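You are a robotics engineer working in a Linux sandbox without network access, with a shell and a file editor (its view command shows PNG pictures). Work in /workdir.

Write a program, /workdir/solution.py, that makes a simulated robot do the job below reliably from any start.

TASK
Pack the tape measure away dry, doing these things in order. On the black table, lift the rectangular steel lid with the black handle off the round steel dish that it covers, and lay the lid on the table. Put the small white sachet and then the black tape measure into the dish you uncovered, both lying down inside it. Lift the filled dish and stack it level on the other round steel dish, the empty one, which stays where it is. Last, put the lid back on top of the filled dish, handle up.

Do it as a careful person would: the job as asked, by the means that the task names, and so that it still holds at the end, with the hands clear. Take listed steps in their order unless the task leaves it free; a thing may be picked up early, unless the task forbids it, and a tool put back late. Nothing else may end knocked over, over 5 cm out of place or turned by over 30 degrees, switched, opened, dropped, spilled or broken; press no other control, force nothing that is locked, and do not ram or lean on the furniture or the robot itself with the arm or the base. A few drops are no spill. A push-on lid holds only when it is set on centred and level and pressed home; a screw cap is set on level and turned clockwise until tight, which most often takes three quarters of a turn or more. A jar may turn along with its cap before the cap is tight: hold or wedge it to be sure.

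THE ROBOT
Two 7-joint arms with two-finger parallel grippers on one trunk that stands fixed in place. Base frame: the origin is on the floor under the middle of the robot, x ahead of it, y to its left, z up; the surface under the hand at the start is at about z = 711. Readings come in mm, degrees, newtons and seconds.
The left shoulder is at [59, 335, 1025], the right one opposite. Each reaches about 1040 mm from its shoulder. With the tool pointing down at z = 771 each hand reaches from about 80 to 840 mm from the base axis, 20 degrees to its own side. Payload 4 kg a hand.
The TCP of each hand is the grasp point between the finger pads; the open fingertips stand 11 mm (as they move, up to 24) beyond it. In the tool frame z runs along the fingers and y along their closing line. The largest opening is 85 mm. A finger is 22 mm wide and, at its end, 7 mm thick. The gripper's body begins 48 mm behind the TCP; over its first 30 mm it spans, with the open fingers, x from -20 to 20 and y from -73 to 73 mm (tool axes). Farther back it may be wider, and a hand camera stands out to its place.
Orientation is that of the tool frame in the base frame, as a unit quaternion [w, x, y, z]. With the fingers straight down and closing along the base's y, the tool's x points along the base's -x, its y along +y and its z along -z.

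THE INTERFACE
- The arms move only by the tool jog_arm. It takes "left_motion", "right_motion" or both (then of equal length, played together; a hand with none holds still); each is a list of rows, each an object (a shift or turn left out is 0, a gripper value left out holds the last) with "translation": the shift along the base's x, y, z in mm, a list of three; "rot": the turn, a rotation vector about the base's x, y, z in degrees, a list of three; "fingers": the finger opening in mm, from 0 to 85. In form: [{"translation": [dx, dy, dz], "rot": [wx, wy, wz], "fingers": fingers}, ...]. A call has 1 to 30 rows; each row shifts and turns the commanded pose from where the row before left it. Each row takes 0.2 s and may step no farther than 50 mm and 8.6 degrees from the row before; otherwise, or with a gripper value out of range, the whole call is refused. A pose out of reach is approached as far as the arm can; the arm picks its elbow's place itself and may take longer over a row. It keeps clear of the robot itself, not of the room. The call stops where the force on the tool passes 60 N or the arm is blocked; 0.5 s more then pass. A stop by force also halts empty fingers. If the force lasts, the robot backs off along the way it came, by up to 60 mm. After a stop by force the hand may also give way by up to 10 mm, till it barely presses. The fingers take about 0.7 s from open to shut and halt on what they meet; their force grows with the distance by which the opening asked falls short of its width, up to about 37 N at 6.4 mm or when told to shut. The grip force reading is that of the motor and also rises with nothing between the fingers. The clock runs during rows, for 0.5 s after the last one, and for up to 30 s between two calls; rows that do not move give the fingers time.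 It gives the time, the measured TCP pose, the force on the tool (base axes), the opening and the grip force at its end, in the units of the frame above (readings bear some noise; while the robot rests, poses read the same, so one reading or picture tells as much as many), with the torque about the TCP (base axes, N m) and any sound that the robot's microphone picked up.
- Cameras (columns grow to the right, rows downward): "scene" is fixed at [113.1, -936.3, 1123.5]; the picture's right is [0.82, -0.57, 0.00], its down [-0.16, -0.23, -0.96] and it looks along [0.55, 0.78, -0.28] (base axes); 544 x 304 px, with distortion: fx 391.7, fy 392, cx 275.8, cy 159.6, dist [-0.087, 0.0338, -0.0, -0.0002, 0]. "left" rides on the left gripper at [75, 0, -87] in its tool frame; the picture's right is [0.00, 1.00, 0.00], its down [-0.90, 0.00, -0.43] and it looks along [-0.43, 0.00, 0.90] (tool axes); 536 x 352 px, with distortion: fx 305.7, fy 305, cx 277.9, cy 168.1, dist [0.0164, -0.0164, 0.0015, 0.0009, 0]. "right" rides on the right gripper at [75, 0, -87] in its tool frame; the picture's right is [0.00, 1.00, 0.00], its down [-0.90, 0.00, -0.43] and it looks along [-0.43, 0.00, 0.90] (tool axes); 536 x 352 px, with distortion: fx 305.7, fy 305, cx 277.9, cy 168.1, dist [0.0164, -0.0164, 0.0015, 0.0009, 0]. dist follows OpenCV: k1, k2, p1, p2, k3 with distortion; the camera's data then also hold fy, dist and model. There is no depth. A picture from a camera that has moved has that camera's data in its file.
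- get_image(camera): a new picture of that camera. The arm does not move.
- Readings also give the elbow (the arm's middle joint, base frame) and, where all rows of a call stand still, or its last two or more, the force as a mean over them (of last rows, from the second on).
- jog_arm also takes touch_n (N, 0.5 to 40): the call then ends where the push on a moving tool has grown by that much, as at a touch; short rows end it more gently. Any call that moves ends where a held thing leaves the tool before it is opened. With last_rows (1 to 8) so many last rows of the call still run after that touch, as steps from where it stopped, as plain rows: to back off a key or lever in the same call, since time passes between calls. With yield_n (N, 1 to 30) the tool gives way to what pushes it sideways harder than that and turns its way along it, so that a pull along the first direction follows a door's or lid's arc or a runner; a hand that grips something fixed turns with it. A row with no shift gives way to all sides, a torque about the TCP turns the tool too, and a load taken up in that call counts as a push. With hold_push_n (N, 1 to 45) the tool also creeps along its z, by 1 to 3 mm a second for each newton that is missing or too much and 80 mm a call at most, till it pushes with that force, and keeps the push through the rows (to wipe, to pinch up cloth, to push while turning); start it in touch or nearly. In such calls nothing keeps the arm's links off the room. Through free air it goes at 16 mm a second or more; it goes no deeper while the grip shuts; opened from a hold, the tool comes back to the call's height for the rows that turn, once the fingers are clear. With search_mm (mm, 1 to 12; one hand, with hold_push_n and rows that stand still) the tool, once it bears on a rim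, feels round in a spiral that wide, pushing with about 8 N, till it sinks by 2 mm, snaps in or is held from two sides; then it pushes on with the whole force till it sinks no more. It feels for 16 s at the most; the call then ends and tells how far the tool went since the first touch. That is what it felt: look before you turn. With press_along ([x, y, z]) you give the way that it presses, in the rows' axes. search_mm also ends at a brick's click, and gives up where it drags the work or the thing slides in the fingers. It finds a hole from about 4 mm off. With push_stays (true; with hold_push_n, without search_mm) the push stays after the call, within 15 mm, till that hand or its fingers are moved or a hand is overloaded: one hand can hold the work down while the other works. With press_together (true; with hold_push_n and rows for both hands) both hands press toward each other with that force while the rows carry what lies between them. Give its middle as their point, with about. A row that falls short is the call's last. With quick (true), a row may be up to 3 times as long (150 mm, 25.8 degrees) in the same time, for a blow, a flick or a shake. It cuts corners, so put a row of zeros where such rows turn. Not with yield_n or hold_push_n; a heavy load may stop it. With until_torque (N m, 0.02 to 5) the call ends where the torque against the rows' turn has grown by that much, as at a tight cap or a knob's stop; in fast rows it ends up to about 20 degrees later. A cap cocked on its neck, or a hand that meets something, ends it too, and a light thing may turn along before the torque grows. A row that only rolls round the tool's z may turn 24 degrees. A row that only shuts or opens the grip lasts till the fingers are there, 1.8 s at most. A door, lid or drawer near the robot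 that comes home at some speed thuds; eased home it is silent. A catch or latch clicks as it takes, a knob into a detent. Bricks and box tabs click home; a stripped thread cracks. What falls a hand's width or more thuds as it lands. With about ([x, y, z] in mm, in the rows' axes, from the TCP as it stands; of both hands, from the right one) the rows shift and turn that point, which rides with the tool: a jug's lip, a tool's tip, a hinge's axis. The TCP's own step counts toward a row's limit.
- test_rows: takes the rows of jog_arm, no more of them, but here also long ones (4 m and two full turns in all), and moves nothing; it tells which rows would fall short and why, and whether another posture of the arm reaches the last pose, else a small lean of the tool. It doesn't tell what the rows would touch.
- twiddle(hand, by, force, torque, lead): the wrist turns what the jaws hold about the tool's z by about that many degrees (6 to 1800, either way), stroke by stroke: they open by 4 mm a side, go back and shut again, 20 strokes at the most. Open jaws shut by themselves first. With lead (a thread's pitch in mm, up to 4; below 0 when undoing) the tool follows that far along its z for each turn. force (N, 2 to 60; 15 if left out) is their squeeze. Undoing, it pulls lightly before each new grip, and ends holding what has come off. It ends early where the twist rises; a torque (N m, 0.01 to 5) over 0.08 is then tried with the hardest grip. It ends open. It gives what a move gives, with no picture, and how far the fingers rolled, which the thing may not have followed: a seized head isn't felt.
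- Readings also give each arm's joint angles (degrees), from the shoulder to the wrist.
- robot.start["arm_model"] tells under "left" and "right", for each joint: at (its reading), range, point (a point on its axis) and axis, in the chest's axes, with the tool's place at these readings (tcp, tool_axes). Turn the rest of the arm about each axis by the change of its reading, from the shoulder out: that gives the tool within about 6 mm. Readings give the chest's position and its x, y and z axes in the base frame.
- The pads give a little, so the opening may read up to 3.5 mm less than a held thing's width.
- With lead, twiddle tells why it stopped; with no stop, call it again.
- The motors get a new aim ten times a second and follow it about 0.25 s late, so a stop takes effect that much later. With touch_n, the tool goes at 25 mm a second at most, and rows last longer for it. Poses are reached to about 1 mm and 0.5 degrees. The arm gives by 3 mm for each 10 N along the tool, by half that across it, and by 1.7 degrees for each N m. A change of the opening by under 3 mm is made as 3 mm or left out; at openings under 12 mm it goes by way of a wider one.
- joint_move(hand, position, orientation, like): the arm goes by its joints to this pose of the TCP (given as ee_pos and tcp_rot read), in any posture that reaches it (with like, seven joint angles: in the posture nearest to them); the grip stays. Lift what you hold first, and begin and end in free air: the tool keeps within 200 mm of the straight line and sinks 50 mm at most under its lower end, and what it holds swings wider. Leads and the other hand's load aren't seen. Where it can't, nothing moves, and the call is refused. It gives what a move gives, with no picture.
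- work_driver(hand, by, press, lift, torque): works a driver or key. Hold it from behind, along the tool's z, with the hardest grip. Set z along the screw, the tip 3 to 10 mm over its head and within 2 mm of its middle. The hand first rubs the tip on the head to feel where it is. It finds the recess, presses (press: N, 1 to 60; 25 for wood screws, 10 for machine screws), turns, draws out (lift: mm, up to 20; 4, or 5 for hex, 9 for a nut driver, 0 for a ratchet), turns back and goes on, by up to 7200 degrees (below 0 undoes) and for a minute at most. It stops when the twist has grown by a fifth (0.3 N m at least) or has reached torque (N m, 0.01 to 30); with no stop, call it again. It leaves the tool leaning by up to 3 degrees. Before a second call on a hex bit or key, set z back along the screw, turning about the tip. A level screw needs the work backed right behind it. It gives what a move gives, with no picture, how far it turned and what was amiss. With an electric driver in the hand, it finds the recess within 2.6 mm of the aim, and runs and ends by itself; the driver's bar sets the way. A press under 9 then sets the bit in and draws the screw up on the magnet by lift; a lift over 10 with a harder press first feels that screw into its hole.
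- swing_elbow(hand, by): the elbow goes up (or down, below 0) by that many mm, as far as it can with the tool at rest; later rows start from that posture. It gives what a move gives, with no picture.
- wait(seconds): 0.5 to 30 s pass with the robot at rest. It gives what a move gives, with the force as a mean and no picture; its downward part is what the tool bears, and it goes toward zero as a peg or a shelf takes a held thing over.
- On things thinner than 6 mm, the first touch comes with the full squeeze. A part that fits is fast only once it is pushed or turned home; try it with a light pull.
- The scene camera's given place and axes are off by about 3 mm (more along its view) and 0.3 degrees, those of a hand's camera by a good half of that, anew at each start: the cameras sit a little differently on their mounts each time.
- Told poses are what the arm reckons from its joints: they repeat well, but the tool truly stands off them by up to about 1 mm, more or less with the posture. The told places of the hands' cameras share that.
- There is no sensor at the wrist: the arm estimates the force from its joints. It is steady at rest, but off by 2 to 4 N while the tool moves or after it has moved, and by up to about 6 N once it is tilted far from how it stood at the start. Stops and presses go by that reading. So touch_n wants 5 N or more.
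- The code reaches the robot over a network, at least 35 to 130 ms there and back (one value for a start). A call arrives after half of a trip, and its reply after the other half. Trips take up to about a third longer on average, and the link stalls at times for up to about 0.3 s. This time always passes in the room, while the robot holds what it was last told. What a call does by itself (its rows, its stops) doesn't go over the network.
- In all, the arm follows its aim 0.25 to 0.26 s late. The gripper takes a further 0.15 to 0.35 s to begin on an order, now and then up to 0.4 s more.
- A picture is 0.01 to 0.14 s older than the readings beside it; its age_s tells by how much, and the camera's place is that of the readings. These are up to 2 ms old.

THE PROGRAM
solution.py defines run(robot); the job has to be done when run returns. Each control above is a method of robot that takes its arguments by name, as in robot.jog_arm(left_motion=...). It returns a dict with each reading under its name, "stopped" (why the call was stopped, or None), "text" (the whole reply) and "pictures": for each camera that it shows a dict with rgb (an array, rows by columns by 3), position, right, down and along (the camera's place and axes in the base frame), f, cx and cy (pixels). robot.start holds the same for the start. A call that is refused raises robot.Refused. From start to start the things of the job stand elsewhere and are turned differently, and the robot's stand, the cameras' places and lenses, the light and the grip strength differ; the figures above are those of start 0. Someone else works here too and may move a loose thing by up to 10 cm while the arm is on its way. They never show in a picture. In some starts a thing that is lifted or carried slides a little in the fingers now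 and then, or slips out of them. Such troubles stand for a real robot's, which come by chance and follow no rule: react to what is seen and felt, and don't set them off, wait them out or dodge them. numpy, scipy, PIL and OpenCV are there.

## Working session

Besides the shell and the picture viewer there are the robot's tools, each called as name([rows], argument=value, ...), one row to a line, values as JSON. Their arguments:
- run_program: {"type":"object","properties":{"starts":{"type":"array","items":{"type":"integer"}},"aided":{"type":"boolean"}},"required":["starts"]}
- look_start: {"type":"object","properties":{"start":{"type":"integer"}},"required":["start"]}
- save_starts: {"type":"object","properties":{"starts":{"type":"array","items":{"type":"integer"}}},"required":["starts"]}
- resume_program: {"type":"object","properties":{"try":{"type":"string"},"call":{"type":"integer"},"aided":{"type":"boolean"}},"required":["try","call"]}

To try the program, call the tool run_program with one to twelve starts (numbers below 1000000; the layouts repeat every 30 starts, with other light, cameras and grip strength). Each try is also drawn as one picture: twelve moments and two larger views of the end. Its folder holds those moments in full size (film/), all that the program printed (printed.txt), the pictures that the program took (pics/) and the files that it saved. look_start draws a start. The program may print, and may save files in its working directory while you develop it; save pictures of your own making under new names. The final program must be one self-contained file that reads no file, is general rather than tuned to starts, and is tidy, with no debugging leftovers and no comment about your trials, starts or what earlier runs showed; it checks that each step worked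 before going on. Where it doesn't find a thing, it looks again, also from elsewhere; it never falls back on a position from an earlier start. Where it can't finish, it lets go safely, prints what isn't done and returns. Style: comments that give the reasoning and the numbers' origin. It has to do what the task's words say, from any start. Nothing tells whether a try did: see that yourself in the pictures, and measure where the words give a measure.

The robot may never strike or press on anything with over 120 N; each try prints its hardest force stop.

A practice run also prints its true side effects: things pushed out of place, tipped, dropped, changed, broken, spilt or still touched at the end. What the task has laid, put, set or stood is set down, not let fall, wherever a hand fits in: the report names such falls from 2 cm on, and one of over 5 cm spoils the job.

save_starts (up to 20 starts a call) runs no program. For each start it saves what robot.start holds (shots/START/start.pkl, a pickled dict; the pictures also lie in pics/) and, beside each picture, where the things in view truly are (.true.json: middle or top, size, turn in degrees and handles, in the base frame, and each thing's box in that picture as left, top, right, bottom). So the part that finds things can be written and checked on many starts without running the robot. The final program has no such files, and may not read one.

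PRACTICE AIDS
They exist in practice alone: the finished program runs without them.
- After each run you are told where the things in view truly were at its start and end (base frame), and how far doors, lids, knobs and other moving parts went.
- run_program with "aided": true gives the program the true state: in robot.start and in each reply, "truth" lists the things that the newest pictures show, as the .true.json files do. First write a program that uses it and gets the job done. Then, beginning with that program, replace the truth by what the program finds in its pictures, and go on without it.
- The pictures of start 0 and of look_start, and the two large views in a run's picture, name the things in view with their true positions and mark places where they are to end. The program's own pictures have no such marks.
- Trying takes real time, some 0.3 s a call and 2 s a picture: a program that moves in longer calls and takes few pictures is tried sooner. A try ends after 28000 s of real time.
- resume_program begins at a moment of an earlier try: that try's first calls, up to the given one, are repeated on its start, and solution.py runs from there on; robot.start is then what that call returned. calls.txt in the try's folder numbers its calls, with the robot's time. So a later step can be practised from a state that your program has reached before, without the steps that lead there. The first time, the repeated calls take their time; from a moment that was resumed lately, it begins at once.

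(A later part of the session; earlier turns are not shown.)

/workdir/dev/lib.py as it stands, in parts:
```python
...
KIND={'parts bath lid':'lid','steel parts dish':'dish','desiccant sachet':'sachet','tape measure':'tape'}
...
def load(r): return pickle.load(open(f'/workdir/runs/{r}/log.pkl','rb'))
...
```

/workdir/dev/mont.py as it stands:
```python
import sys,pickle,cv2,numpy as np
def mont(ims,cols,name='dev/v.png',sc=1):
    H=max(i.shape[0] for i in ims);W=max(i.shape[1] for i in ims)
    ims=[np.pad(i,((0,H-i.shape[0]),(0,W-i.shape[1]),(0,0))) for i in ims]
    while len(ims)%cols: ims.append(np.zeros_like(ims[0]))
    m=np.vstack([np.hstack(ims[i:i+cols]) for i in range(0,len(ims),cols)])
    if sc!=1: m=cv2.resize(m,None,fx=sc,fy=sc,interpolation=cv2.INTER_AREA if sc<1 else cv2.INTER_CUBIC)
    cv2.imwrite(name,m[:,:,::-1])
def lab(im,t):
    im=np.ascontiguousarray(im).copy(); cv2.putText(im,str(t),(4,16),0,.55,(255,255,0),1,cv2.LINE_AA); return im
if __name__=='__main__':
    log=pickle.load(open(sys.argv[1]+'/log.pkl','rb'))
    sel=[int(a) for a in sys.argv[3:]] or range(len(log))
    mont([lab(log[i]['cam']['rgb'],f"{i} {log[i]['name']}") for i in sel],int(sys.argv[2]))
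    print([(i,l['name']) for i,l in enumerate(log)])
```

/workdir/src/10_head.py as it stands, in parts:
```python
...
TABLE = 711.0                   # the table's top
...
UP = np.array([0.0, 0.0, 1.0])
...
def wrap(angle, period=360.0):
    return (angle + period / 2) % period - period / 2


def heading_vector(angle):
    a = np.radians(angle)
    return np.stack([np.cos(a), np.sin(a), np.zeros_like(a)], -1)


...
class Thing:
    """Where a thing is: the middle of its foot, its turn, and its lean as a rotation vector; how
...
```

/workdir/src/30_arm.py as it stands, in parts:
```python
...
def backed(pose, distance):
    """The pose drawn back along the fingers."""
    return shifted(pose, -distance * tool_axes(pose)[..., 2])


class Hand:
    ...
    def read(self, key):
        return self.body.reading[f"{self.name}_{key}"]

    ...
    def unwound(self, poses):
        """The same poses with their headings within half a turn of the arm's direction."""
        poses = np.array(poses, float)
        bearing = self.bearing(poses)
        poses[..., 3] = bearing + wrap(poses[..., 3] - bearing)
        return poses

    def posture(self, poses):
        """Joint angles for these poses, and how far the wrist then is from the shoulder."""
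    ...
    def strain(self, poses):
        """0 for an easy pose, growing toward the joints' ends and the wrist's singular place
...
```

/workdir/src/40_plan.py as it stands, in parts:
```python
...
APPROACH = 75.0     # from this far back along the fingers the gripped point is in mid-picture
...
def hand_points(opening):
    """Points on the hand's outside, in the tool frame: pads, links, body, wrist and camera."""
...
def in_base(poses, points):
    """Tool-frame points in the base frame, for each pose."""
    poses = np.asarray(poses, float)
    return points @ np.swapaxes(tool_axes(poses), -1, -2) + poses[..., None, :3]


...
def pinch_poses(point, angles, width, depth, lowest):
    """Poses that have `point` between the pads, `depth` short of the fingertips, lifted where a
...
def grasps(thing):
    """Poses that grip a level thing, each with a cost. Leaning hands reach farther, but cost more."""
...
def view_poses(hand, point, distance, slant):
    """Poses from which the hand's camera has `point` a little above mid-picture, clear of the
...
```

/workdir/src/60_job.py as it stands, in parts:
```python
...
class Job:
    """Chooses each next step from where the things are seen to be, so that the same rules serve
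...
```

```bash
cd /workdir && cat src/60_job.py; cat dev/build.sh; cat dev/plantest.py
```

```text
# ---------------------------------------------------------------------------------------------
# The job
# ---------------------------------------------------------------------------------------------

class Job:
    """Chooses each next step from where the things are seen to be, so that the same rules serve
    for the plain course and for making good a slip or a moved thing."""

    def __init__(self, robot):
        self.body = Body(robot)
        self.scene = Scene(self.body)
        self.known = self.scene.known
        self.doubtful = []      # things to be looked at before the next step is chosen
        self.redo = set()       # things to be taken and set down again even if they lie right
        self.presses = 0

    # --- planning ----------------------------------------------------------------------------

    def carry_height(self, name):
        """Foot height that clears a dish's rim, and the tape and the stack where they are higher."""
        others = self.scene.others(name, *self.scene.riders(name))
        return max([TABLE + RIM_Z] + [thing.at[2] + HEIGHTS[thing.kind] for thing in others]) + OVER

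    def beside_goal(self, name):
        """What the hand must keep off when it sets the thing down."""
        return self.scene.others(name, *self.scene.riders(name), *(["spare"] if name == "dish" else []))

    def plan(self, name, goals):
        """The best way to take the thing to one of the goals, or None."""
        thing = self.known[name]
        chart, room = self.scene.table

        def grip_cost(picks, points):
            if name == "dish":      # the nearer the tape, the less its weight pulls at the grip
                return np.linalg.norm(picks[:, :2] - self.known["tape"].at[:2], axis=1) / 15
            # Low parts of the hand should stay 10 mm off the clutter, which is charted generously.
            near_clutter = np.clip((10 - sample(room, chart.cells(points))) / 25, 0, 1)
            return 6 * (near_clutter * (points[..., 2] < TABLE + 25)).max(1) * (thing.at[2] < TABLE + 5)

        beside = [t for n, t in self.known.items() if n != name and not self.scene.under(n, name)]
        return plan_transfer(self.body.hands, thing.level, goals, beside, self.beside_goal(name),
                             self.carry_height(name), grip_cost)

    def table_goals(self, name, place_cost):
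        others = self.scene.others(name, *self.scene.riders(name))
        return goals_on_table(KINDS[name], self.scene.table, others, place_cost)

    # --- taking hold -------------------------------------------------------------------------

    def reach_for(self, name, goals):
        """Bring a hand to just short of the grip, following the thing if it has been moved.
        Returns the hand and the pose in which to grip. Two cameras can disagree by 10 mm, so the
        shift that passes without a new plan grows from look to look."""
        confirmed = self.known[name].look in TUMBLED    # no single view shows such a tape well
        for slack in (8, 12, 16, 16, 16):
            before, plan = self.known[name], self.plan(name, goals())
            if not plan:
                raise Trouble(f"no hand can take the {name} from where it is to where it belongs")
            pose = moved_with(plan.pick, before.level, before)
            plan.hand.go(backed(pose, APPROACH), GRIPS[before.kind].wide)
            if not self.scene.locate(name, [plan.hand.view()]) and not confirmed:
                self.scene.review([name] + self.scene.riders(name))
                confirmed = self.known[name].apart(before) < 5     # it only shows badly from here
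                continue
            after = self.known[name]
            if max(np.linalg.norm(after.at - before.at), abs(after.yaw - before.yaw)) < slack:
                return plan.hand, moved_with(plan.pick, before.level, after)
        raise Trouble(f"the {name} does not stay in one place")

    def pick(self, name, hand, pose):
        """Go the last stretch by feel, see that the thing is still there, and grip."""
        grip = GRIPS[KINDS[name]]
        hand.move(backed(pose, 50), step=15.0)
        hand.trim(backed(pose, 50))
        short = hand.feel(pose)
        if short is None and name == "sachet":      # 4 mm thick: the fingertips feel for the table
            short = hand.feel(shifted(pose, -16 * UP))
            short = short and short - 16
        if short is not None:
            if short > 13:
                raise Trouble(f"a finger met something on the way to the {name}")
            # Closing fingertips swing forward, so a hand that touched down has to rise by that.
            swing = (fingertip(grip.holds[0]) - fingertip(grip.wide)) * -tool_axes(pose)[2, 2]
            hand.jog([{"translation": [0, 0, swing + (0 if name == "sachet" else 2)]}])
        # From so near, a thing in its place scores over 0.6 and a moved one under 0.25.
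        if self.known[name].look not in TUMBLED and self.fit_near(name, hand.view()).score < 0.35:
            raise Trouble(f"the {name} is no longer under the hand")
        for opening in grip.asked:
            hand.grip(opening)
            if self.holds(name, hand):
                break
        else:
            raise Trouble(f"the {name} is not between the fingers")
        if name == "tape":      # the closing fingers have drawn it to their middle
            tape, closing = self.known[name], tool_axes(pose)[:, 1]
            aside = (tape.at + TAPE_MIDDLE - pose[:3]) @ closing
            self.known[name] = replace(tape, at=tape.at - aside * closing * [1, 1, 0])

    def fit_near(self, name, view, pool=None):
        """The best fit within a few millimetres and degrees of the known place, or of the pool."""
        view = view.without([self.known[rider] for rider in self.scene.riders(name)])
        return refine(self.known[name], [view], (2,) * 6 if pool is None else (3,) * 6, pool)

    def holds(self, name, hand):
        """Whether the fingers halted short of the opening asked, at a width that the thing has."""
        low, high = GRIPS[KINDS[name]].holds
        return max(low, hand.asked + 1.5) < hand.opening < high

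    # --- carrying ----------------------------------------------------------------------------

    @contextmanager
    def bearing(self, name, hand):
        """Round a move with a load: keep track of the load, and make sure it is still held."""
        before = hand.pose
        try:
            yield
        finally:
            turn = tool_axes(hand.pose) @ tool_axes(before).T
            self.scene.update(name, self.known[name].following(before[:3], hand.pose[:3], turn))
            if not self.holds(name, hand):
                self.redo.add(name)
                raise Trouble(f"the {name} slipped out of the fingers")

    def has_slid(self, name, hand, view):
        """Whether the thing sits clearly otherwise in the fingers than it did; if so, notes how.
        Fits at this range stray by up to 5 degrees and 10 mm, and the touch takes up that much."""
        held = self.known[name]
        if name == "sachet" or held.look in TUMBLED:
            return False
        firm = self.fit_near(name, view)
        slid = self.fit_near(name, view, slides(held, hand.pose[:3], tool_axes(hand.pose)))
        far = np.hypot(*(slid.lean - held.lean)) > 7 or np.linalg.norm(slid.at - held.at) > 12
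        if far and slid.score > max(firm.score + 0.08, SHAPES[held.kind].enough):
            self.scene.update(name, slid)
            return True
        return name == "dish" and max(firm.score, slid.score) < 0.35

    def carry(self, name, hand, pose):
        """Carry the thing to the pose in legs, with a look after each. Returns the last view, or
        None as soon as the thing has slid."""
        start = hand.pose
        way = pose - start
        length = max(np.linalg.norm(way[:3]), RIM_R * np.radians(abs(way[3])))
        legs = 1 if np.hypot(*way[:2]) < 15 else int(length / GRIPS[KINDS[name]].leg) + 1
        for leg in range(legs):
            with self.bearing(name, hand):
                hand.move(start + way * (leg + 1) / legs, step=22.0, turn=6.0)
            view = hand.view()
            if self.has_slid(name, hand, view):
                if name == "dish":      # what is left of the hold cannot keep it level
                    raise Trouble("the dish slid in the fingers")
                return None
        return view

    def lower(self, name, hand, plan, early):
        """Lower the thing by feel. True if it came to rest at its goal, or up to `early` mm sooner.
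        A dish going into the spare is let slide the last 12 mm: any deeper, and the outer finger
        would wedge between the two walls and drag the spare along."""
        nesting = name == "dish" and plan.goal[2] > TABLE + 5
        depth = -12 if nesting else 10
        with self.bearing(name, hand):
            hand.trim(np.array([*plan.place[:2], hand.pose[2], *plan.place[3:]]))
            short = hand.feel(shifted(plan.place, -depth * UP))
        return nesting if short is None else short < depth + early

    def deliver(self, name, hand, goals, onto, early):
        """Take the held thing to a goal and set it down there. It is planned anew, and levelled,
        whenever it has slid or the thing `onto` turns out to stand elsewhere."""
        for _ in range(6):
            held, target, height = self.known[name], self.known[onto], self.carry_height(name)
            level = moved_with(hand.pose, held, held.level)
            plan = plan_place(hand, level, held.level, goals(), self.beside_goal(name), height)
            if not plan:
                break
            view = (self.carry(name, hand, shifted(level, (height - held.at[2]) * UP))
                    and self.carry(name, hand, shifted(plan.place, (height - plan.goal[2]) * UP)))
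            if view:
                self.scene.locate(onto, [view], level=True)     # if the load hides it, the touch tells
                if self.known[onto].apart(target) < 5 and self.lower(name, hand, plan, early):
                    return
        raise Trouble(f"the {name} did not come to rest in its place")

    def set_aside(self, name, hand):
        """Set the held thing down, as it hangs, on the nearest place that will bear it."""
        held = self.known[name]
        sag = np.abs(outline(held.kind)).max() * np.sin(np.radians(held.tilt))
        height = self.carry_height(name) + sag

        def way(spots):
            return np.linalg.norm((spots[:, :3] - held.at)[:, :2], axis=1) / 12

        goals = self.table_goals(name, way)
        if name == "dish":
            nest = goals_at(self.known["spare"].at + FLOOR_Z * UP)
            goals = np.vstack([goals, np.column_stack([nest[:, :4], way(nest)])])
        plan = plan_place(hand, hand.pose, held, goals, self.beside_goal(name), height)
        with suppress(Trouble), self.bearing(name, hand):
            if plan and np.hypot(*(plan.goal[:2] - held.at[:2])) > 20:
                hand.move(shifted(hand.pose, (height - held.at[2]) * UP),
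                          shifted(plan.place, (height - plan.goal[2]) * UP), step=22.0, turn=6.0)
        with suppress(Trouble), self.bearing(name, hand):
            # 12 N is enough to swing a sagging thing back in the fingers until it stands flat.
            hand.feel(shifted(hand.pose, (TABLE - self.known[name].at[2] - sag - 10) * UP), 12.0)

    def let_go(self, name, hand):
        """Open, and draw the fingers out the way they point."""
        wider = hand.opening + 9 * self.holds(name, hand)
        hand.grip(np.clip(wider, GRIPS[KINDS[name]].loose, OPEN))
        hand.jog(hand.rows([backed(hand.pose, 30)], 8.0, 8.0))
        hand.jog(hand.rows([hand.raised(backed(hand.pose, 30), CLEAR_Z)], 30.0, 8.0))

    def transfer(self, name, goals, onto, early):
        """Move a thing to one of the `goals()`, which depend on where the thing `onto` is. If no
        one grip serves at both ends, it goes as far as a handier place on the table."""
        self.redo.discard(name)
        if not self.plan(name, goals()):
            goals = partial(self.table_goals, name,
                            partial(onward_cost, self.body.hands, target=self.known[onto]))
        hand, pose = self.reach_for(name, goals)
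        try:
            self.pick(name, hand, pose)
            self.deliver(name, hand, goals, onto, early)
        except Trouble:
            if self.holds(name, hand):
                self.set_aside(name, hand)
            raise
        finally:
            self.let_go(name, hand)

    # --- the steps ---------------------------------------------------------------------------

    def uncover(self):
        """The lid goes where it is easy to take on to the spare, out of the filled dish's way."""
        def place_cost(spots):
            dish, spare = self.known["dish"], self.known["spare"]
            off_path = np.min([np.linalg.norm(spots - point, axis=1)
                               for point in np.linspace(dish.at, spare.at, 9)], 0)
            return (onward_cost(self.body.hands, spots, spare)
                    + 3 * np.clip(1 - off_path / (RIM_R + LID_SIZE[0] / 2), 0, 1))

        self.doubtful = ["lid"]
        self.transfer("lid", partial(self.table_goals, "lid", place_cost), "dish", 18)

    def pack(self, name):
        """The sachet or the tape goes onto the dish's floor. One that touches down more than
        8 or 14 mm early is on the wall or the rim, not inside."""
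        def goals():
            packed = [self.known[n] for n in self.scene.riders("dish") if n != name]
            return goals_inside(name, self.known["dish"].level, packed)

        self.scene.review([name] if self.scene.inside("sachet") else ["dish", name])
        if name == "sachet" and self.scene.inside("tape"):
            self.redo.add("tape")       # the tape goes in after the sachet
        if name == "tape" and not len(goals()):
            self.redo.add("sachet")
            raise Trouble("the sachet leaves no room for the tape")
        self.doubtful = ["dish", name] + ["sachet"] * (name == "tape")
        self.transfer(name, goals, "dish", 8 if name == "sachet" else 14)

    def lay_down(self):
        """A tape that fell and stands on its rim, 56 mm high and 27 thick, is taken by that rim,
        leaned over by 65 degrees and set on the table: from 26 degrees on it comes to lie flat."""
        self.doubtful = ["dish", "tape"]
        tape, wide = self.known["tape"], GRIPS["tape"].wide
        lift = (self.carry_height("tape") - tape.at[2]) * UP
        options = grid([tape.yaw - 90, tape.yaw + 90], [-30, -15, 0, 35, 50, 65], [0], [11, 6, 1])
        angles, depth = options[:, :3], options[:, 3:]      # a shallow grip stays over a dish's wall
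        picks, ends = (pinch_poses(tape.at + 28 * UP, a, TAPE_SIZE[0], depth, TABLE)
                       for a in (angles, angles + np.sign(20 - angles) * [0, 65, 0]))
        cost = (crowding(in_base(picks, hand_points(wide)), self.scene.others("tape"), 0)
                + (picks[:, 4] / 40) ** 2 + (ends[:, 4] / 50) ** 2 - depth[:, 0] / 8)
        hand, pick, end = easiest(self.body.hands, cost, picks, shifted(ends, lift))
        hand.go(backed(pick, APPROACH), wide)
        try:
            self.pick("tape", hand, pick)
            self.known["tape"] = replace(tape, at=tape.at + lift, look="upturned")
            hand.move(shifted(pick, lift), end, step=22.0, turn=6.0)
        finally:
            if self.holds("tape", hand):
                self.set_aside("tape", hand)
            self.let_go("tape", hand)

    def stack(self):
        """A dish that misses the spare's opening touches its rim, 28 mm short of the seat."""
        self.scene.review(["spare"])
        self.doubtful = ["dish", *CONTENTS]
        self.transfer("dish", lambda: goals_at(self.known["spare"].at + FLOOR_Z * UP), "spare", 20)

    def press_level(self):
        """A dish that wedged on its way into the spare is seated by pressing its high side, along
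        the wall so that the stack does not tip; 14 N at first, harder if that does not do it."""
        self.presses += 1
        self.doubtful = ["dish"]
        dish = self.known["dish"]
        high = dish.at[:2] - RIM_R * dish.axes[:2, 2] / np.linalg.norm(dish.axes[:2, 2])
        poses, cost = grasps(dish.level)
        poses = backed(poses, WALL_HOLD)
        cost += (np.linalg.norm(poses[:, :2] - high, axis=1) / 20) ** 2
        hand, pose = easiest(self.body.hands, cost, poses)
        hand.go(backed(pose, APPROACH), 0.0)
        self.scene.locate("dish", [hand.view()])
        pose = shifted(pose, self.known["dish"].grounded.at - dish.grounded.at)
        hand.move(backed(pose, 25), step=15.0)
        hand.jog(hand.rows([backed(pose, -14)], 4.0, 2.0), touch_n=6.0 + 8 * self.presses)
        hand.move(backed(pose, APPROACH), step=15.0)

    def cover(self):
        """The lid goes back by its handle, centred on the filled dish."""
        self.doubtful = ["lid", "dish"]
        self.transfer("lid", lambda: goals_at(self.known["dish"].at + (RIM_Z + LID_RISE) * UP), "dish", 16)

    def open_steps(self):
        """The steps that the things' places do not show as done, in their order, with their words."""
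        scene = self.scene
        if not scene.table:
            return [(scene.take_stock, "finding the things, and all that follows")]
        loose = [name for name in ("sachet", "tape") if not scene.inside(name) or name in self.redo]
        stacked = scene.nested()
        steps = [(self.lay_down, "laying the fallen tape down")] if scene.standing("tape") else []
        if (loose or not stacked) and (not scene.lid_aside() or "lid" in self.redo):
            steps.append((self.uncover, "laying the lid on the table"))
        steps += [(partial(self.pack, name), f"putting the {name} into the dish") for name in loose]
        if not stacked:
            steps.append((self.stack, "stacking the dish on the other one"))
        elif scene.lid_aside() and self.known["dish"].tilt > 2.2 and self.presses < 3:
            steps.append((self.press_level, "seating the dish level"))
        if steps or not scene.covered() or "lid" in self.redo:
            steps.append((self.cover, "putting the lid back on"))
        return steps

    def work(self):
        """Look at what the last step changed, then do the first step that is open, until none is.
        The same trouble six times over is taken to be lasting."""
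        troubles = []
        for _ in range(40):
            try:
                self.scene.review(self.doubtful)
                self.doubtful = []
                steps = self.open_steps()
                if not steps:
                    return
                steps[0][0]()
            except Trouble as trouble:
                print(f"Trouble: {trouble}.")
                troubles.append(str(trouble))
                if troubles.count(str(trouble)) == 6:
                    return


def run(robot):
    """Do the job, draw both hands clear, and tell what is left undone."""
    job = Job(robot)
    job.work()
    for hand in job.body.hands:
        with suppress(Trouble):
            hand.park()
    undone = [words for _, words in job.open_steps()] + [f"checking the {name}" for name in job.doubtful]
    print(f"Not done: {'; '.join(undone)}." if undone else "The tape measure is packed away.")
#!/bin/bash
# build.sh -> final file ; build.sh dev [FAULT] [RUN PIC [doubtful,..]] -> with logging, faults, resume state
cd /workdir
python3 - "$@" <<'P'
import sys,glob,pickle,zlib,base64
a=sys.argv[1:]
src='\n\n\n'.join(open(f).read().strip('\n') for f in sorted(glob.glob('src/[1-9]*.py')))+'\n'
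out=src
if a:
    res='None'
    if len(a)>2:
        exec(open('dev/lib.py').read())
        log=load(a[2]); pic=int(a[3]); V=[mkview(l) for l in log[:6]]
        room=free_table(V,[Thing(*v) for v in log[6]['known'].values()])[1]
        st=dict(known=log[pic]['known'],room=room.astype(np.float16),doubtful=a[4].split(',') if len(a)>4 else [],arm_model=pickle.load(open('shots/0/start.pkl','rb'))['arm_model'])
        res=repr(base64.b64encode(zlib.compress(pickle.dumps(st))))
        print('resume at call',[l.split()[0] for l in open(f'runs/{a[2]}/calls.txt') if 'get_image' in l][pic],log[pic]['name'])
    out+=open('dev/hook.py').read().replace('%SUBST%','False').replace('%FAULT%',a[1] if len(a)>1 else '0').replace('%RESUME%',res)
open('solution.py','w').write(out); compile(out,'solution.py','exec'); print(len(out.split('\n')),'lines')
P
exec(open('/workdir/dev/lib.py').read())
np.set_printoptions(suppress=True,precision=0,linewidth=200)
from multiprocessing import Pool
class Rb: pass
def one(s):
    rb=Rb(); rb.start=pickle.load(open(f'shots/{s}/start.pkl','rb')); job=Job(rb); K=job.known
    th=json.load(open(f'shots/{s}/pics/000_left.true.json'))['things']
    g=lambda n,k:[Thing(k,np.array([*t['centre'][:2],TABLE]),t['yaw'],score=1) for t in th if t['name']==n]
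    lid=g('parts bath lid','lid')[0]; K['dish'],K['spare']=sorted(g('steel parts dish','dish'),key=lambda d:d.apart(lid)); K['sachet']=g('desiccant sachet','sachet')[0]; K['tape']=g('tape measure','tape')[0]
    ch=Chart(*WORK_AREA,2.0); job.scene.table=(ch,np.full(ch.points(0).shape[:2],100,np.float32))
    out=[]; t0=time.time()
    for n in ('sachet','tape'):
        G=goals_inside(n,K['dish'],[K['sachet']] if n=='tape' else []); p=job.plan(n,G)
        if p is None: out.append(f'{n} NONE {len(G)}'); break
        K[n]=Thing(n,p.goal[:3],p.goal[3],score=1)
        dense=lambda t,S:t.to_base(grid(np.linspace(-.5,.5,30),np.linspace(-.5,.5,30),[0.5])*S)
        x=np.linalg.norm((dense(K[n],SACHET_SIZE)-K['dish'].at)[:,:2],axis=1).min() if n=='sachet' else gap(K[n],dense(K['sachet'],SACHET_SIZE)).min()
        out.append(f"{n} {p.hand.name[0]} c{p.cost:.1f} {p.pick[3:]}>{p.place[3]:.0f} r{K[n].apart(K['dish']):.0f} gap{x:.0f}")
    return f"{s} "+' | '.join(out)+' %.1fs'%(time.time()-t0)
with Pool(2) as P: print('\n'.join(P.map(one,range(30))))
```

```bash
cd /workdir && cat dev/lib.py | head -60; cat runs/031_start1032/printed.txt; cat runs/031_start1032/calls.txt | tail -25; ls runs | wc -l; ls runs/031_start1032
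```

```text
import pickle,json,time,sys,glob,os
sys.path.insert(0,'/workdir/dev')
from mont import mont,lab
exec(''.join(open(f).read() for f in sorted(glob.glob('/workdir/src/[1-9]*.py'))))
np.set_printoptions(suppress=True,precision=1,linewidth=200)
KIND={'parts bath lid':'lid','steel parts dish':'dish','desiccant sachet':'sachet','tape measure':'tape'}
HH={'lid':19,'dish':21,'sachet':2,'tape':16.5}
def truths(tr,kind=None):
    return [replace(Thing(KIND[t['name']],np.array(t['centre'])-HH[KIND[t['name']]]*UP,t['yaw']),score=t['tilt']) for t in tr if t['name'] in KIND and kind in (None,KIND[t['name']])]
def mkview(l):
    if 'pose' in l: return View(l['cam'],l['pose'][:3],tool_axes(l['pose']),l['w'])
    return View(l['cam'],l['p'],l['R'],l['w'])
def load(r): return pickle.load(open(f'/workdir/runs/{r}/log.pkl','rb'))
def draw(v,things,im=None,col=(0,255,0),mask=True):
    if im is None:
        im=v.rgb.astype(np.uint8).copy()
        if mask: im[v.clear==0,0]=np.minimum(255,im[v.clear==0,0].astype(int)+60)
    for t in things:
        if t is None: continue
        for u in v.project(t.to_base(SHAPES[t.kind].edges[:,:3])):
            if 0<=u[0]<im.shape[1]-1 and 0<=u[1]<im.shape[0]-1: im[int(round(u[1])),int(round(u[0]))]=col
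    return im
Trouble: the sachet is no longer under the hand.
Trouble: no hand can look there.
Trouble: no hand can look there.
Trouble: no hand can look there.
Trouble: no hand can look there.
Trouble: no hand can look there.
Trouble: no hand can look there.
Not done: putting the sachet into the dish; putting the tape into the dish; stacking the dish on the other one; putting the lid back on.
89 147.3 s jog_arm
90 147.3 s get_image
91 147.7 s test_rows
92 148.5 s jog_arm
93 149.6 s jog_arm
94 149.7 s get_image
95 150.0 s test_rows
96 150.8 s jog_arm
97 151.8 s jog_arm
98 151.8 s get_image
99 152.2 s test_rows
100 152.9 s jog_arm
101 153.9 s jog_arm
102 153.9 s get_image
103 154.3 s test_rows
104 155.0 s jog_arm
105 156.1 s jog_arm
106 156.1 s get_image
107 156.5 s test_rows
108 157.3 s jog_arm
109 158.2 s jog_arm
110 158.3 s get_image
111 158.6 s test_rows
112 159.4 s jog_arm
113 162.7 s jog_arm
98
calls.txt
film
film.png
pics
printed.txt
solution.py
```

```bash
cd /workdir && cat > dev/far.py <<'E'
exec(open('/workdir/dev/lib.py').read())
np.set_printoptions(suppress=True,precision=0,linewidth=200)
class Rb: pass
rb=Rb(); rb.start=pickle.load(open('shots/12/start.pkl','rb')); job=Job(rb)
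for hand in job.body.hands[:1]:
    for r in range(990,1040,4):
        at=hand.shoulder*[1,1,0]+r*heading_vector(-17.)+TABLE*UP
        row=[]
        for yaw in (-17,-2,13,28,43,58,73):
            poses,c=grasps(Thing('sachet',at,yaw))
            p=hand.unwound(poses); c=c+np.maximum(hand.strain(p),hand.strain(backed(p,APPROACH)))
            i=np.argmin(c); row.append('%5.1f(p%2.0f a%2.0f)'%(c[i],p[i,4],abs(wrap(p[i,3]-yaw,90))))
        print(r,' '.join(row),[len(view_poses(hand,at,d,s)[0]) for d,s in ((260,8),(300,8),(340,28),(380,8))])
E
python3 dev/far.py
```

```text
990   5.8(p60 a15)   5.1(p60 a 0)   5.8(p60 a15)   7.6(p60 a30)   5.5(p60 a15)   4.8(p60 a 0)   5.5(p60 a15) [11, 115, 151, 175]
994   5.7(p60 a15)   5.0(p60 a 0)   5.7(p60 a15)   7.5(p60 a30)   5.4(p60 a15)   4.7(p60 a 0)   5.4(p60 a15) [9, 110, 149, 169]
998   9.1(p60 a15)   8.4(p60 a 0)   9.1(p60 a15)  10.9(p60 a30)   8.8(p60 a15)   8.1(p60 a 0)   8.8(p60 a15) [8, 104, 149, 169]
1002   inf(p 0 a 0)   inf(p 0 a 0)   inf(p 0 a 0)   inf(p 0 a 0)   inf(p 0 a 0)   inf(p 0 a 0)   inf(p 0 a 0) [7, 102, 144, 163]
1006   inf(p 0 a 0)   inf(p 0 a 0)   inf(p 0 a 0)   inf(p 0 a 0)   inf(p 0 a 0)   inf(p 0 a 0)   inf(p 0 a 0) [7, 100, 137, 158]
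1010   inf(p 0 a 0)   inf(p 0 a 0)   inf(p 0 a 0)   inf(p 0 a 0)   inf(p 0 a 0)   inf(p 0 a 0)   inf(p 0 a 0) [4, 95, 134, 154]
1014   inf(p 0 a 0)   inf(p 0 a 0)   inf(p 0 a 0)   inf(p 0 a 0)   inf(p 0 a 0)   inf(p 0 a 0)   inf(p 0 a 0) [1, 92, 133, 150]
1018   inf(p 0 a 0)   inf(p 0 a 0)   inf(p 0 a 0)   inf(p 0 a 0)   inf(p 0 a 0)   inf(p 0 a 0)   inf(p 0 a 0) [0, 91, 128, 147]
1022   inf(p 0 a 0)   inf(p 0 a 0)   inf(p 0 a 0)   inf(p 0 a 0)   inf(p 0 a 0)   inf(p 0 a 0)   inf(p 0 a 0) [0, 85, 123, 147]
1026   inf(p 0 a 0)   inf(p 0 a 0)   inf(p 0 a 0)   inf(p 0 a 0)   inf(p 0 a 0)   inf(p 0 a 0)   inf(p 0 a 0) [0, 83, 116, 148]
1030   inf(p 0 a 0)   inf(p 0 a 0)   inf(p 0 a 0)   inf(p 0 a 0)   inf(p 0 a 0)   inf(p 0 a 0)   inf(p 0 a 0) [0, 82, 113, 143]
1034   inf(p 0 a 0)   inf(p 0 a 0)   inf(p 0 a 0)   inf(p 0 a 0)   inf(p 0 a 0)   inf(p 0 a 0)   inf(p 0 a 0) [0, 78, 110, 136]
1038   inf(p 0 a 0)   inf(p 0 a 0)   inf(p 0 a 0)   inf(p 0 a 0)   inf(p 0 a 0)   inf(p 0 a 0)   inf(p 0 a 0) [0, 78, 112, 133]
```

```bash
cd /workdir && cat > dev/far2.py <<'E'
exec(open('/workdir/dev/lib.py').read())
np.set_printoptions(suppress=True,precision=0,linewidth=200)
class Rb: pass
rng=np.random.default_rng(0)
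tot={}
for s in range(30):
    rb=Rb(); rb.start=pickle.load(open(f'shots/{s}/start.pkl','rb')); job=Job(rb)
    th=json.load(open(f'shots/{s}/pics/000_left.true.json'))['things']
    row=[]
    for t in th:
        if t['name'] not in KIND: continue
        at=np.array(t['centre'])
        r=lambda p:np.min([np.linalg.norm((p-h.shoulder)[...,:2],axis=-1) for h in job.body.hands],0)
        m=at+rng.uniform(50,100,(2000,1))*heading_vector(rng.uniform(0,360,2000))
        k=KIND[t['name']]
        row.append('%s %4.0f'%(k,r(at)))
        tot.setdefault(k,[]).append([(r(m)>x).mean() for x in (960,980,1000,1010,1020,1030,1040)])
    print(s,sorted(row))
for k in tot: print(k,np.round(100*np.mean(tot[k],0),1).tolist())
print(rb.start['arm_model']['left']['range'])
E
python3 dev/far2.py
cat > dev/moves.py <<'E'
exec(open('/workdir/dev/lib.py').read())
fs=sorted(glob.glob('runs/*/log.pkl')); print(len(fs))
l=load(fs[-1].split('/')[1]); print(l[0].keys())
E
python3 dev/moves.py
```

```text
0 ['dish  590', 'dish  824', 'lid  590', 'sachet  839', 'tape  468']
1 ['dish  546', 'dish  580', 'lid  546', 'sachet  794', 'tape  460']
2 ['dish  546', 'dish  815', 'lid  546', 'sachet  768', 'tape  468']
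3 ['dish  523', 'dish  678', 'lid  523', 'sachet  917', 'tape  449']
4 ['dish  590', 'dish  731', 'lid  590', 'sachet  907', 'tape  506']
5 ['dish  569', 'dish  891', 'lid  569', 'sachet  788', 'tape  514']
6 ['dish  478', 'dish  589', 'lid  589', 'sachet  865', 'tape  488']
7 ['dish  470', 'dish  809', 'lid  809', 'sachet  371', 'tape  830']
8 ['dish  616', 'dish  826', 'lid  616', 'sachet  920', 'tape  609']
9 ['dish  589', 'dish  842', 'lid  589', 'sachet  700', 'tape  470']
10 ['dish  710', 'dish  809', 'lid  809', 'sachet  466', 'tape  831']
11 ['dish  531', 'dish  745', 'lid  745', 'sachet  306', 'tape  799']
12 ['dish  634', 'dish  795', 'lid  634', 'sachet  957', 'tape  553']
13 ['dish  612', 'dish  809', 'lid  809', 'sachet  495', 'tape  803']
14 ['dish  524', 'dish  589', 'lid  589', 'sachet  922', 'tape  498']
15 ['dish  545', 'dish  796', 'lid  545', 'sachet  780', 'tape  465']
16 ['dish  427', 'dish  809', 'lid  809', 'sachet  554', 'tape  810']
17 ['dish  590', 'dish  868', 'lid  590', 'sachet  702', 'tape  484']
18 ['dish  546', 'dish  814', 'lid  546', 'sachet  667', 'tape  451']
19 ['dish  564', 'dish  569', 'lid  569', 'sachet  855', 'tape  543']
20 ['dish  544', 'dish  546', 'lid  546', 'sachet  848', 'tape  436']
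21 ['dish  590', 'dish  899', 'lid  590', 'sachet  841', 'tape  502']
22 ['dish  635', 'dish  817', 'lid  635', 'sachet  949', 'tape  558']
23 ['dish  545', 'dish  600', 'lid  545', 'sachet  765', 'tape  450']
24 ['dish  442', 'dish  809', 'lid  809', 'sachet  569', 'tape  864']
25 ['dish  568', 'dish  874', 'lid  568', 'sachet  732', 'tape  556']
26 ['dish  590', 'dish  884', 'lid  590', 'sachet  882', 'tape  482']
27 ['dish  569', 'dish  890', 'lid  569', 'sachet  663', 'tape  565']
28 ['dish  546', 'dish  695', 'lid  546', 'sachet  936', 'tape  471']
29 ['dish  523', 'dish  691', 'lid  523', 'sachet  780', 'tape  477']
lid [0.0, 0.0, 0.0, 0.0, 0.0, 0.0, 0.0]
sachet [8.1, 5.3, 2.7, 1.7, 0.9, 0.4, 0.1]
dish [0.9, 0.2, 0.0, 0.0, 0.0, 0.0, 0.0]
tape [0.0, 0.0, 0.0, 0.0, 0.0, 0.0, 0.0]
[[-175.0, 175.0], [-126.0, 126.0], [-175.0, 175.0], [2.0, 145.0], [-175.0, 175.0], [-117.0, 117.0], [-175.0, 175.0]]
72
dict_keys(['name', 'cam', 'truth', 'pose', 'w', 'hand', 'known', 't'])
```

```bash
cd /workdir && cat > dev/far3.py <<'E'
exec(open('/workdir/dev/lib.py').read())
np.set_printoptions(suppress=True,precision=0,linewidth=200)
class Rb: pass
rb=Rb(); rb.start=pickle.load(open('shots/12/start.pkl','rb')); job=Job(rb)
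hand=job.body.hands[0]; print(hand.shoulder,hand.upper,hand.fore,hand.length)
for r in (960,998,1010,1020):
    at=hand.shoulder*[1,1,0]+r*heading_vector(-17.)+TABLE*UP
    for pitch in (54,60,63,66,69,72):
        p=pinch_poses(at,np.array([[-17.,pitch,0]]),32,0,TABLE)
        q,s=hand.posture(p); q2,s2=hand.posture(backed(p,APPROACH))
        print(r,pitch,p[0],q[0],s,q2[0],s2,'low',in_base(p,hand_points(60))[0,:,2].min().round(1), in_base(p,hand_points(60))[0,64:,2].min().round(1))
E
python3 dev/far3.py
```

```text
[  60.  330. 1025.] 420.83808050127783 314.42967417214294 309.5007269781446
960 54 [960.  55. 734. -17.  54.   0.] [17. 84.  0. 36. -0.  6. -0.] [699.] [  17.   70.    0.   62. -180.    6.  180.] [634.] low 713.6 745.4
960 60 [959.  55. 732. -17.  60.   0.] [  17.   83.    0.   43. -180.    6. -180.] [686.] [  17.   71.    0.   67.  180.   18. -180.] [615.] low 713.2 734.7
960 63 [958.  55. 731. -17.  63.   0.] [  17.   84.    0.   45.  180.   12. -180.] [681.] [  17.   72.    0.   69.  180.   25. -180.] [608.] low 713.0 729.3
960 66 [958.  55. 730. -17.  66.   0.] [  17.   85.    0.   46.  180.   17. -180.] [677.] [ 17.  74.   0.  71. 180.  30. 180.] [604.] low 712.8 723.8
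960 69 [957.  56. 730. -17.  69.   0.] [  17.   86.    0.   47.  180.   22. -180.] [675.] [  17.   75.    0.   71.  180.   36. -180.] [600.] low 712.6 718.3
960 72 [957.  56. 729. -17.  72.   0.] [  17.   87.    0.   48.  180.   27. -180.] [674.] [  17.   77.    0.   72.  180.   41. -180.] [599.] low 712.4 712.8
998 54 [996.  44. 734. -17.  54.   0.] [17. 98.  0.  1. -0. 27.  0.] [737.] [17. 75.  0. 49. -0.  2.  0.] [671.] low 713.6 745.4
998 60 [995.  44. 732. -17.  60.   0.] [17. 92.  0. 21. -0.  7.  0.] [723.] [  17.   75.    0.   55. -180.   11.  180.] [653.] low 713.2 734.7
998 63 [995.  44. 731. -17.  63.   0.] [17. 92.  0. 25.  0.  0.  0.] [718.] [ 17.  76.   0.  58. 180.  17. 180.] [646.] low 713.0 729.3
998 66 [994.  44. 730. -17.  66.   0.] [ 17.  92.   0.  28. 180.   6. 180.] [714.] [  17.   77.    0.   59. -180.   23.  180.] [641.] low 712.8 723.8
998 69 [994.  44. 730. -17.  69.   0.] [  17.   92.    0.   29.  180.   11. -180.] [712.] [  17.   79.    0.   61.  180.   28. -180.] [637.] low 712.6 718.3
998 72 [993.  45. 729. -17.  72.   0.] [  17.   94.    0.   30. -180.   16.  180.] [710.] [ 17.  81.   0.  61. 180.  34. 180.] [636.] low 712.4 712.8
1010 54 [1008.   40.  734.  -17.   54.    0.] [17. 98.  0.  1.  0. 27. -0.] [749.] [17. 77.  0. 44. -0.  5.  0.] [683.] low 713.6 745.4
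1010 60 [1007.   40.  732.  -17.   60.    0.] [17. 99.  0.  3. -0. 17. -0.] [735.] [  17.   77.    0.   51. -180.    8. -180.] [665.] low 713.2 734.7
1010 63 [1006.   41.  731.  -17.   63.    0.] [17. 96.  0. 14.  0.  7. -0.] [730.] [ 17.  78.   0.  54. 180.  14. 180.] [658.] low 713.0 729.3
1010 66 [1006.   41.  730.  -17.   66.    0.] [ 17.  96.   0.  19. 180.   0. 180.] [726.] [  17.   79.    0.   56.  180.   20. -180.] [652.] low 712.8 723.8
1010 69 [1005.   41.  730.  -17.   69.    0.] [  17.   96.    0.   21.  180.    6. -180.] [723.] [  17.   80.    0.   57.  180.   26. -180.] [649.] low 712.6 718.3
1010 72 [1005.   41.  729.  -17.   72.    0.] [  17.   97.    0.   22.  180.   11. -180.] [722.] [  17.   82.    0.   57. -180.   31. -180.] [647.] low 712.4 712.8
1020 54 [1017.   37.  734.  -17.   54.    0.] [17. 98.  0.  1. -0. 27.  0.] [759.] [17. 79.  0. 39. -0.  8.  0.] [693.] low 713.6 745.4
1020 60 [1016.   38.  732.  -17.   60.    0.] [ 17. 100.   0.   1.  -0.  19.   0.] [745.] [  17.   78.    0.   47. -180.    6.  180.] [674.] low 713.2 734.7
1020 63 [1016.   38.  731.  -17.   63.    0.] [ 17. 102.   0.   1.   0.  15.  -0.] [740.] [  17.   79.    0.   50. -180.   12.  180.] [667.] low 713.0 729.3
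1020 66 [1015.   38.  730.  -17.   66.    0.] [ 17. 103.   0.   1.  -0.  10.   0.] [736.] [ 17.  80.   0.  52. 180.  18. 180.] [662.] low 712.8 723.8
1020 69 [1015.   38.  730.  -17.   69.    0.] [ 17. 101.   0.   9.   0.   1.  -0.] [733.] [  17.   81.    0.   53.  180.   24. -180.] [658.] low 712.6 718.3
1020 72 [1014.   38.  729.  -17.   72.    0.] [  17.  101.    0.   12. -180.    5.  180.] [732.] [  17.   83.    0.   54. -180.   29.  180.] [657.] low 712.4 712.8
```

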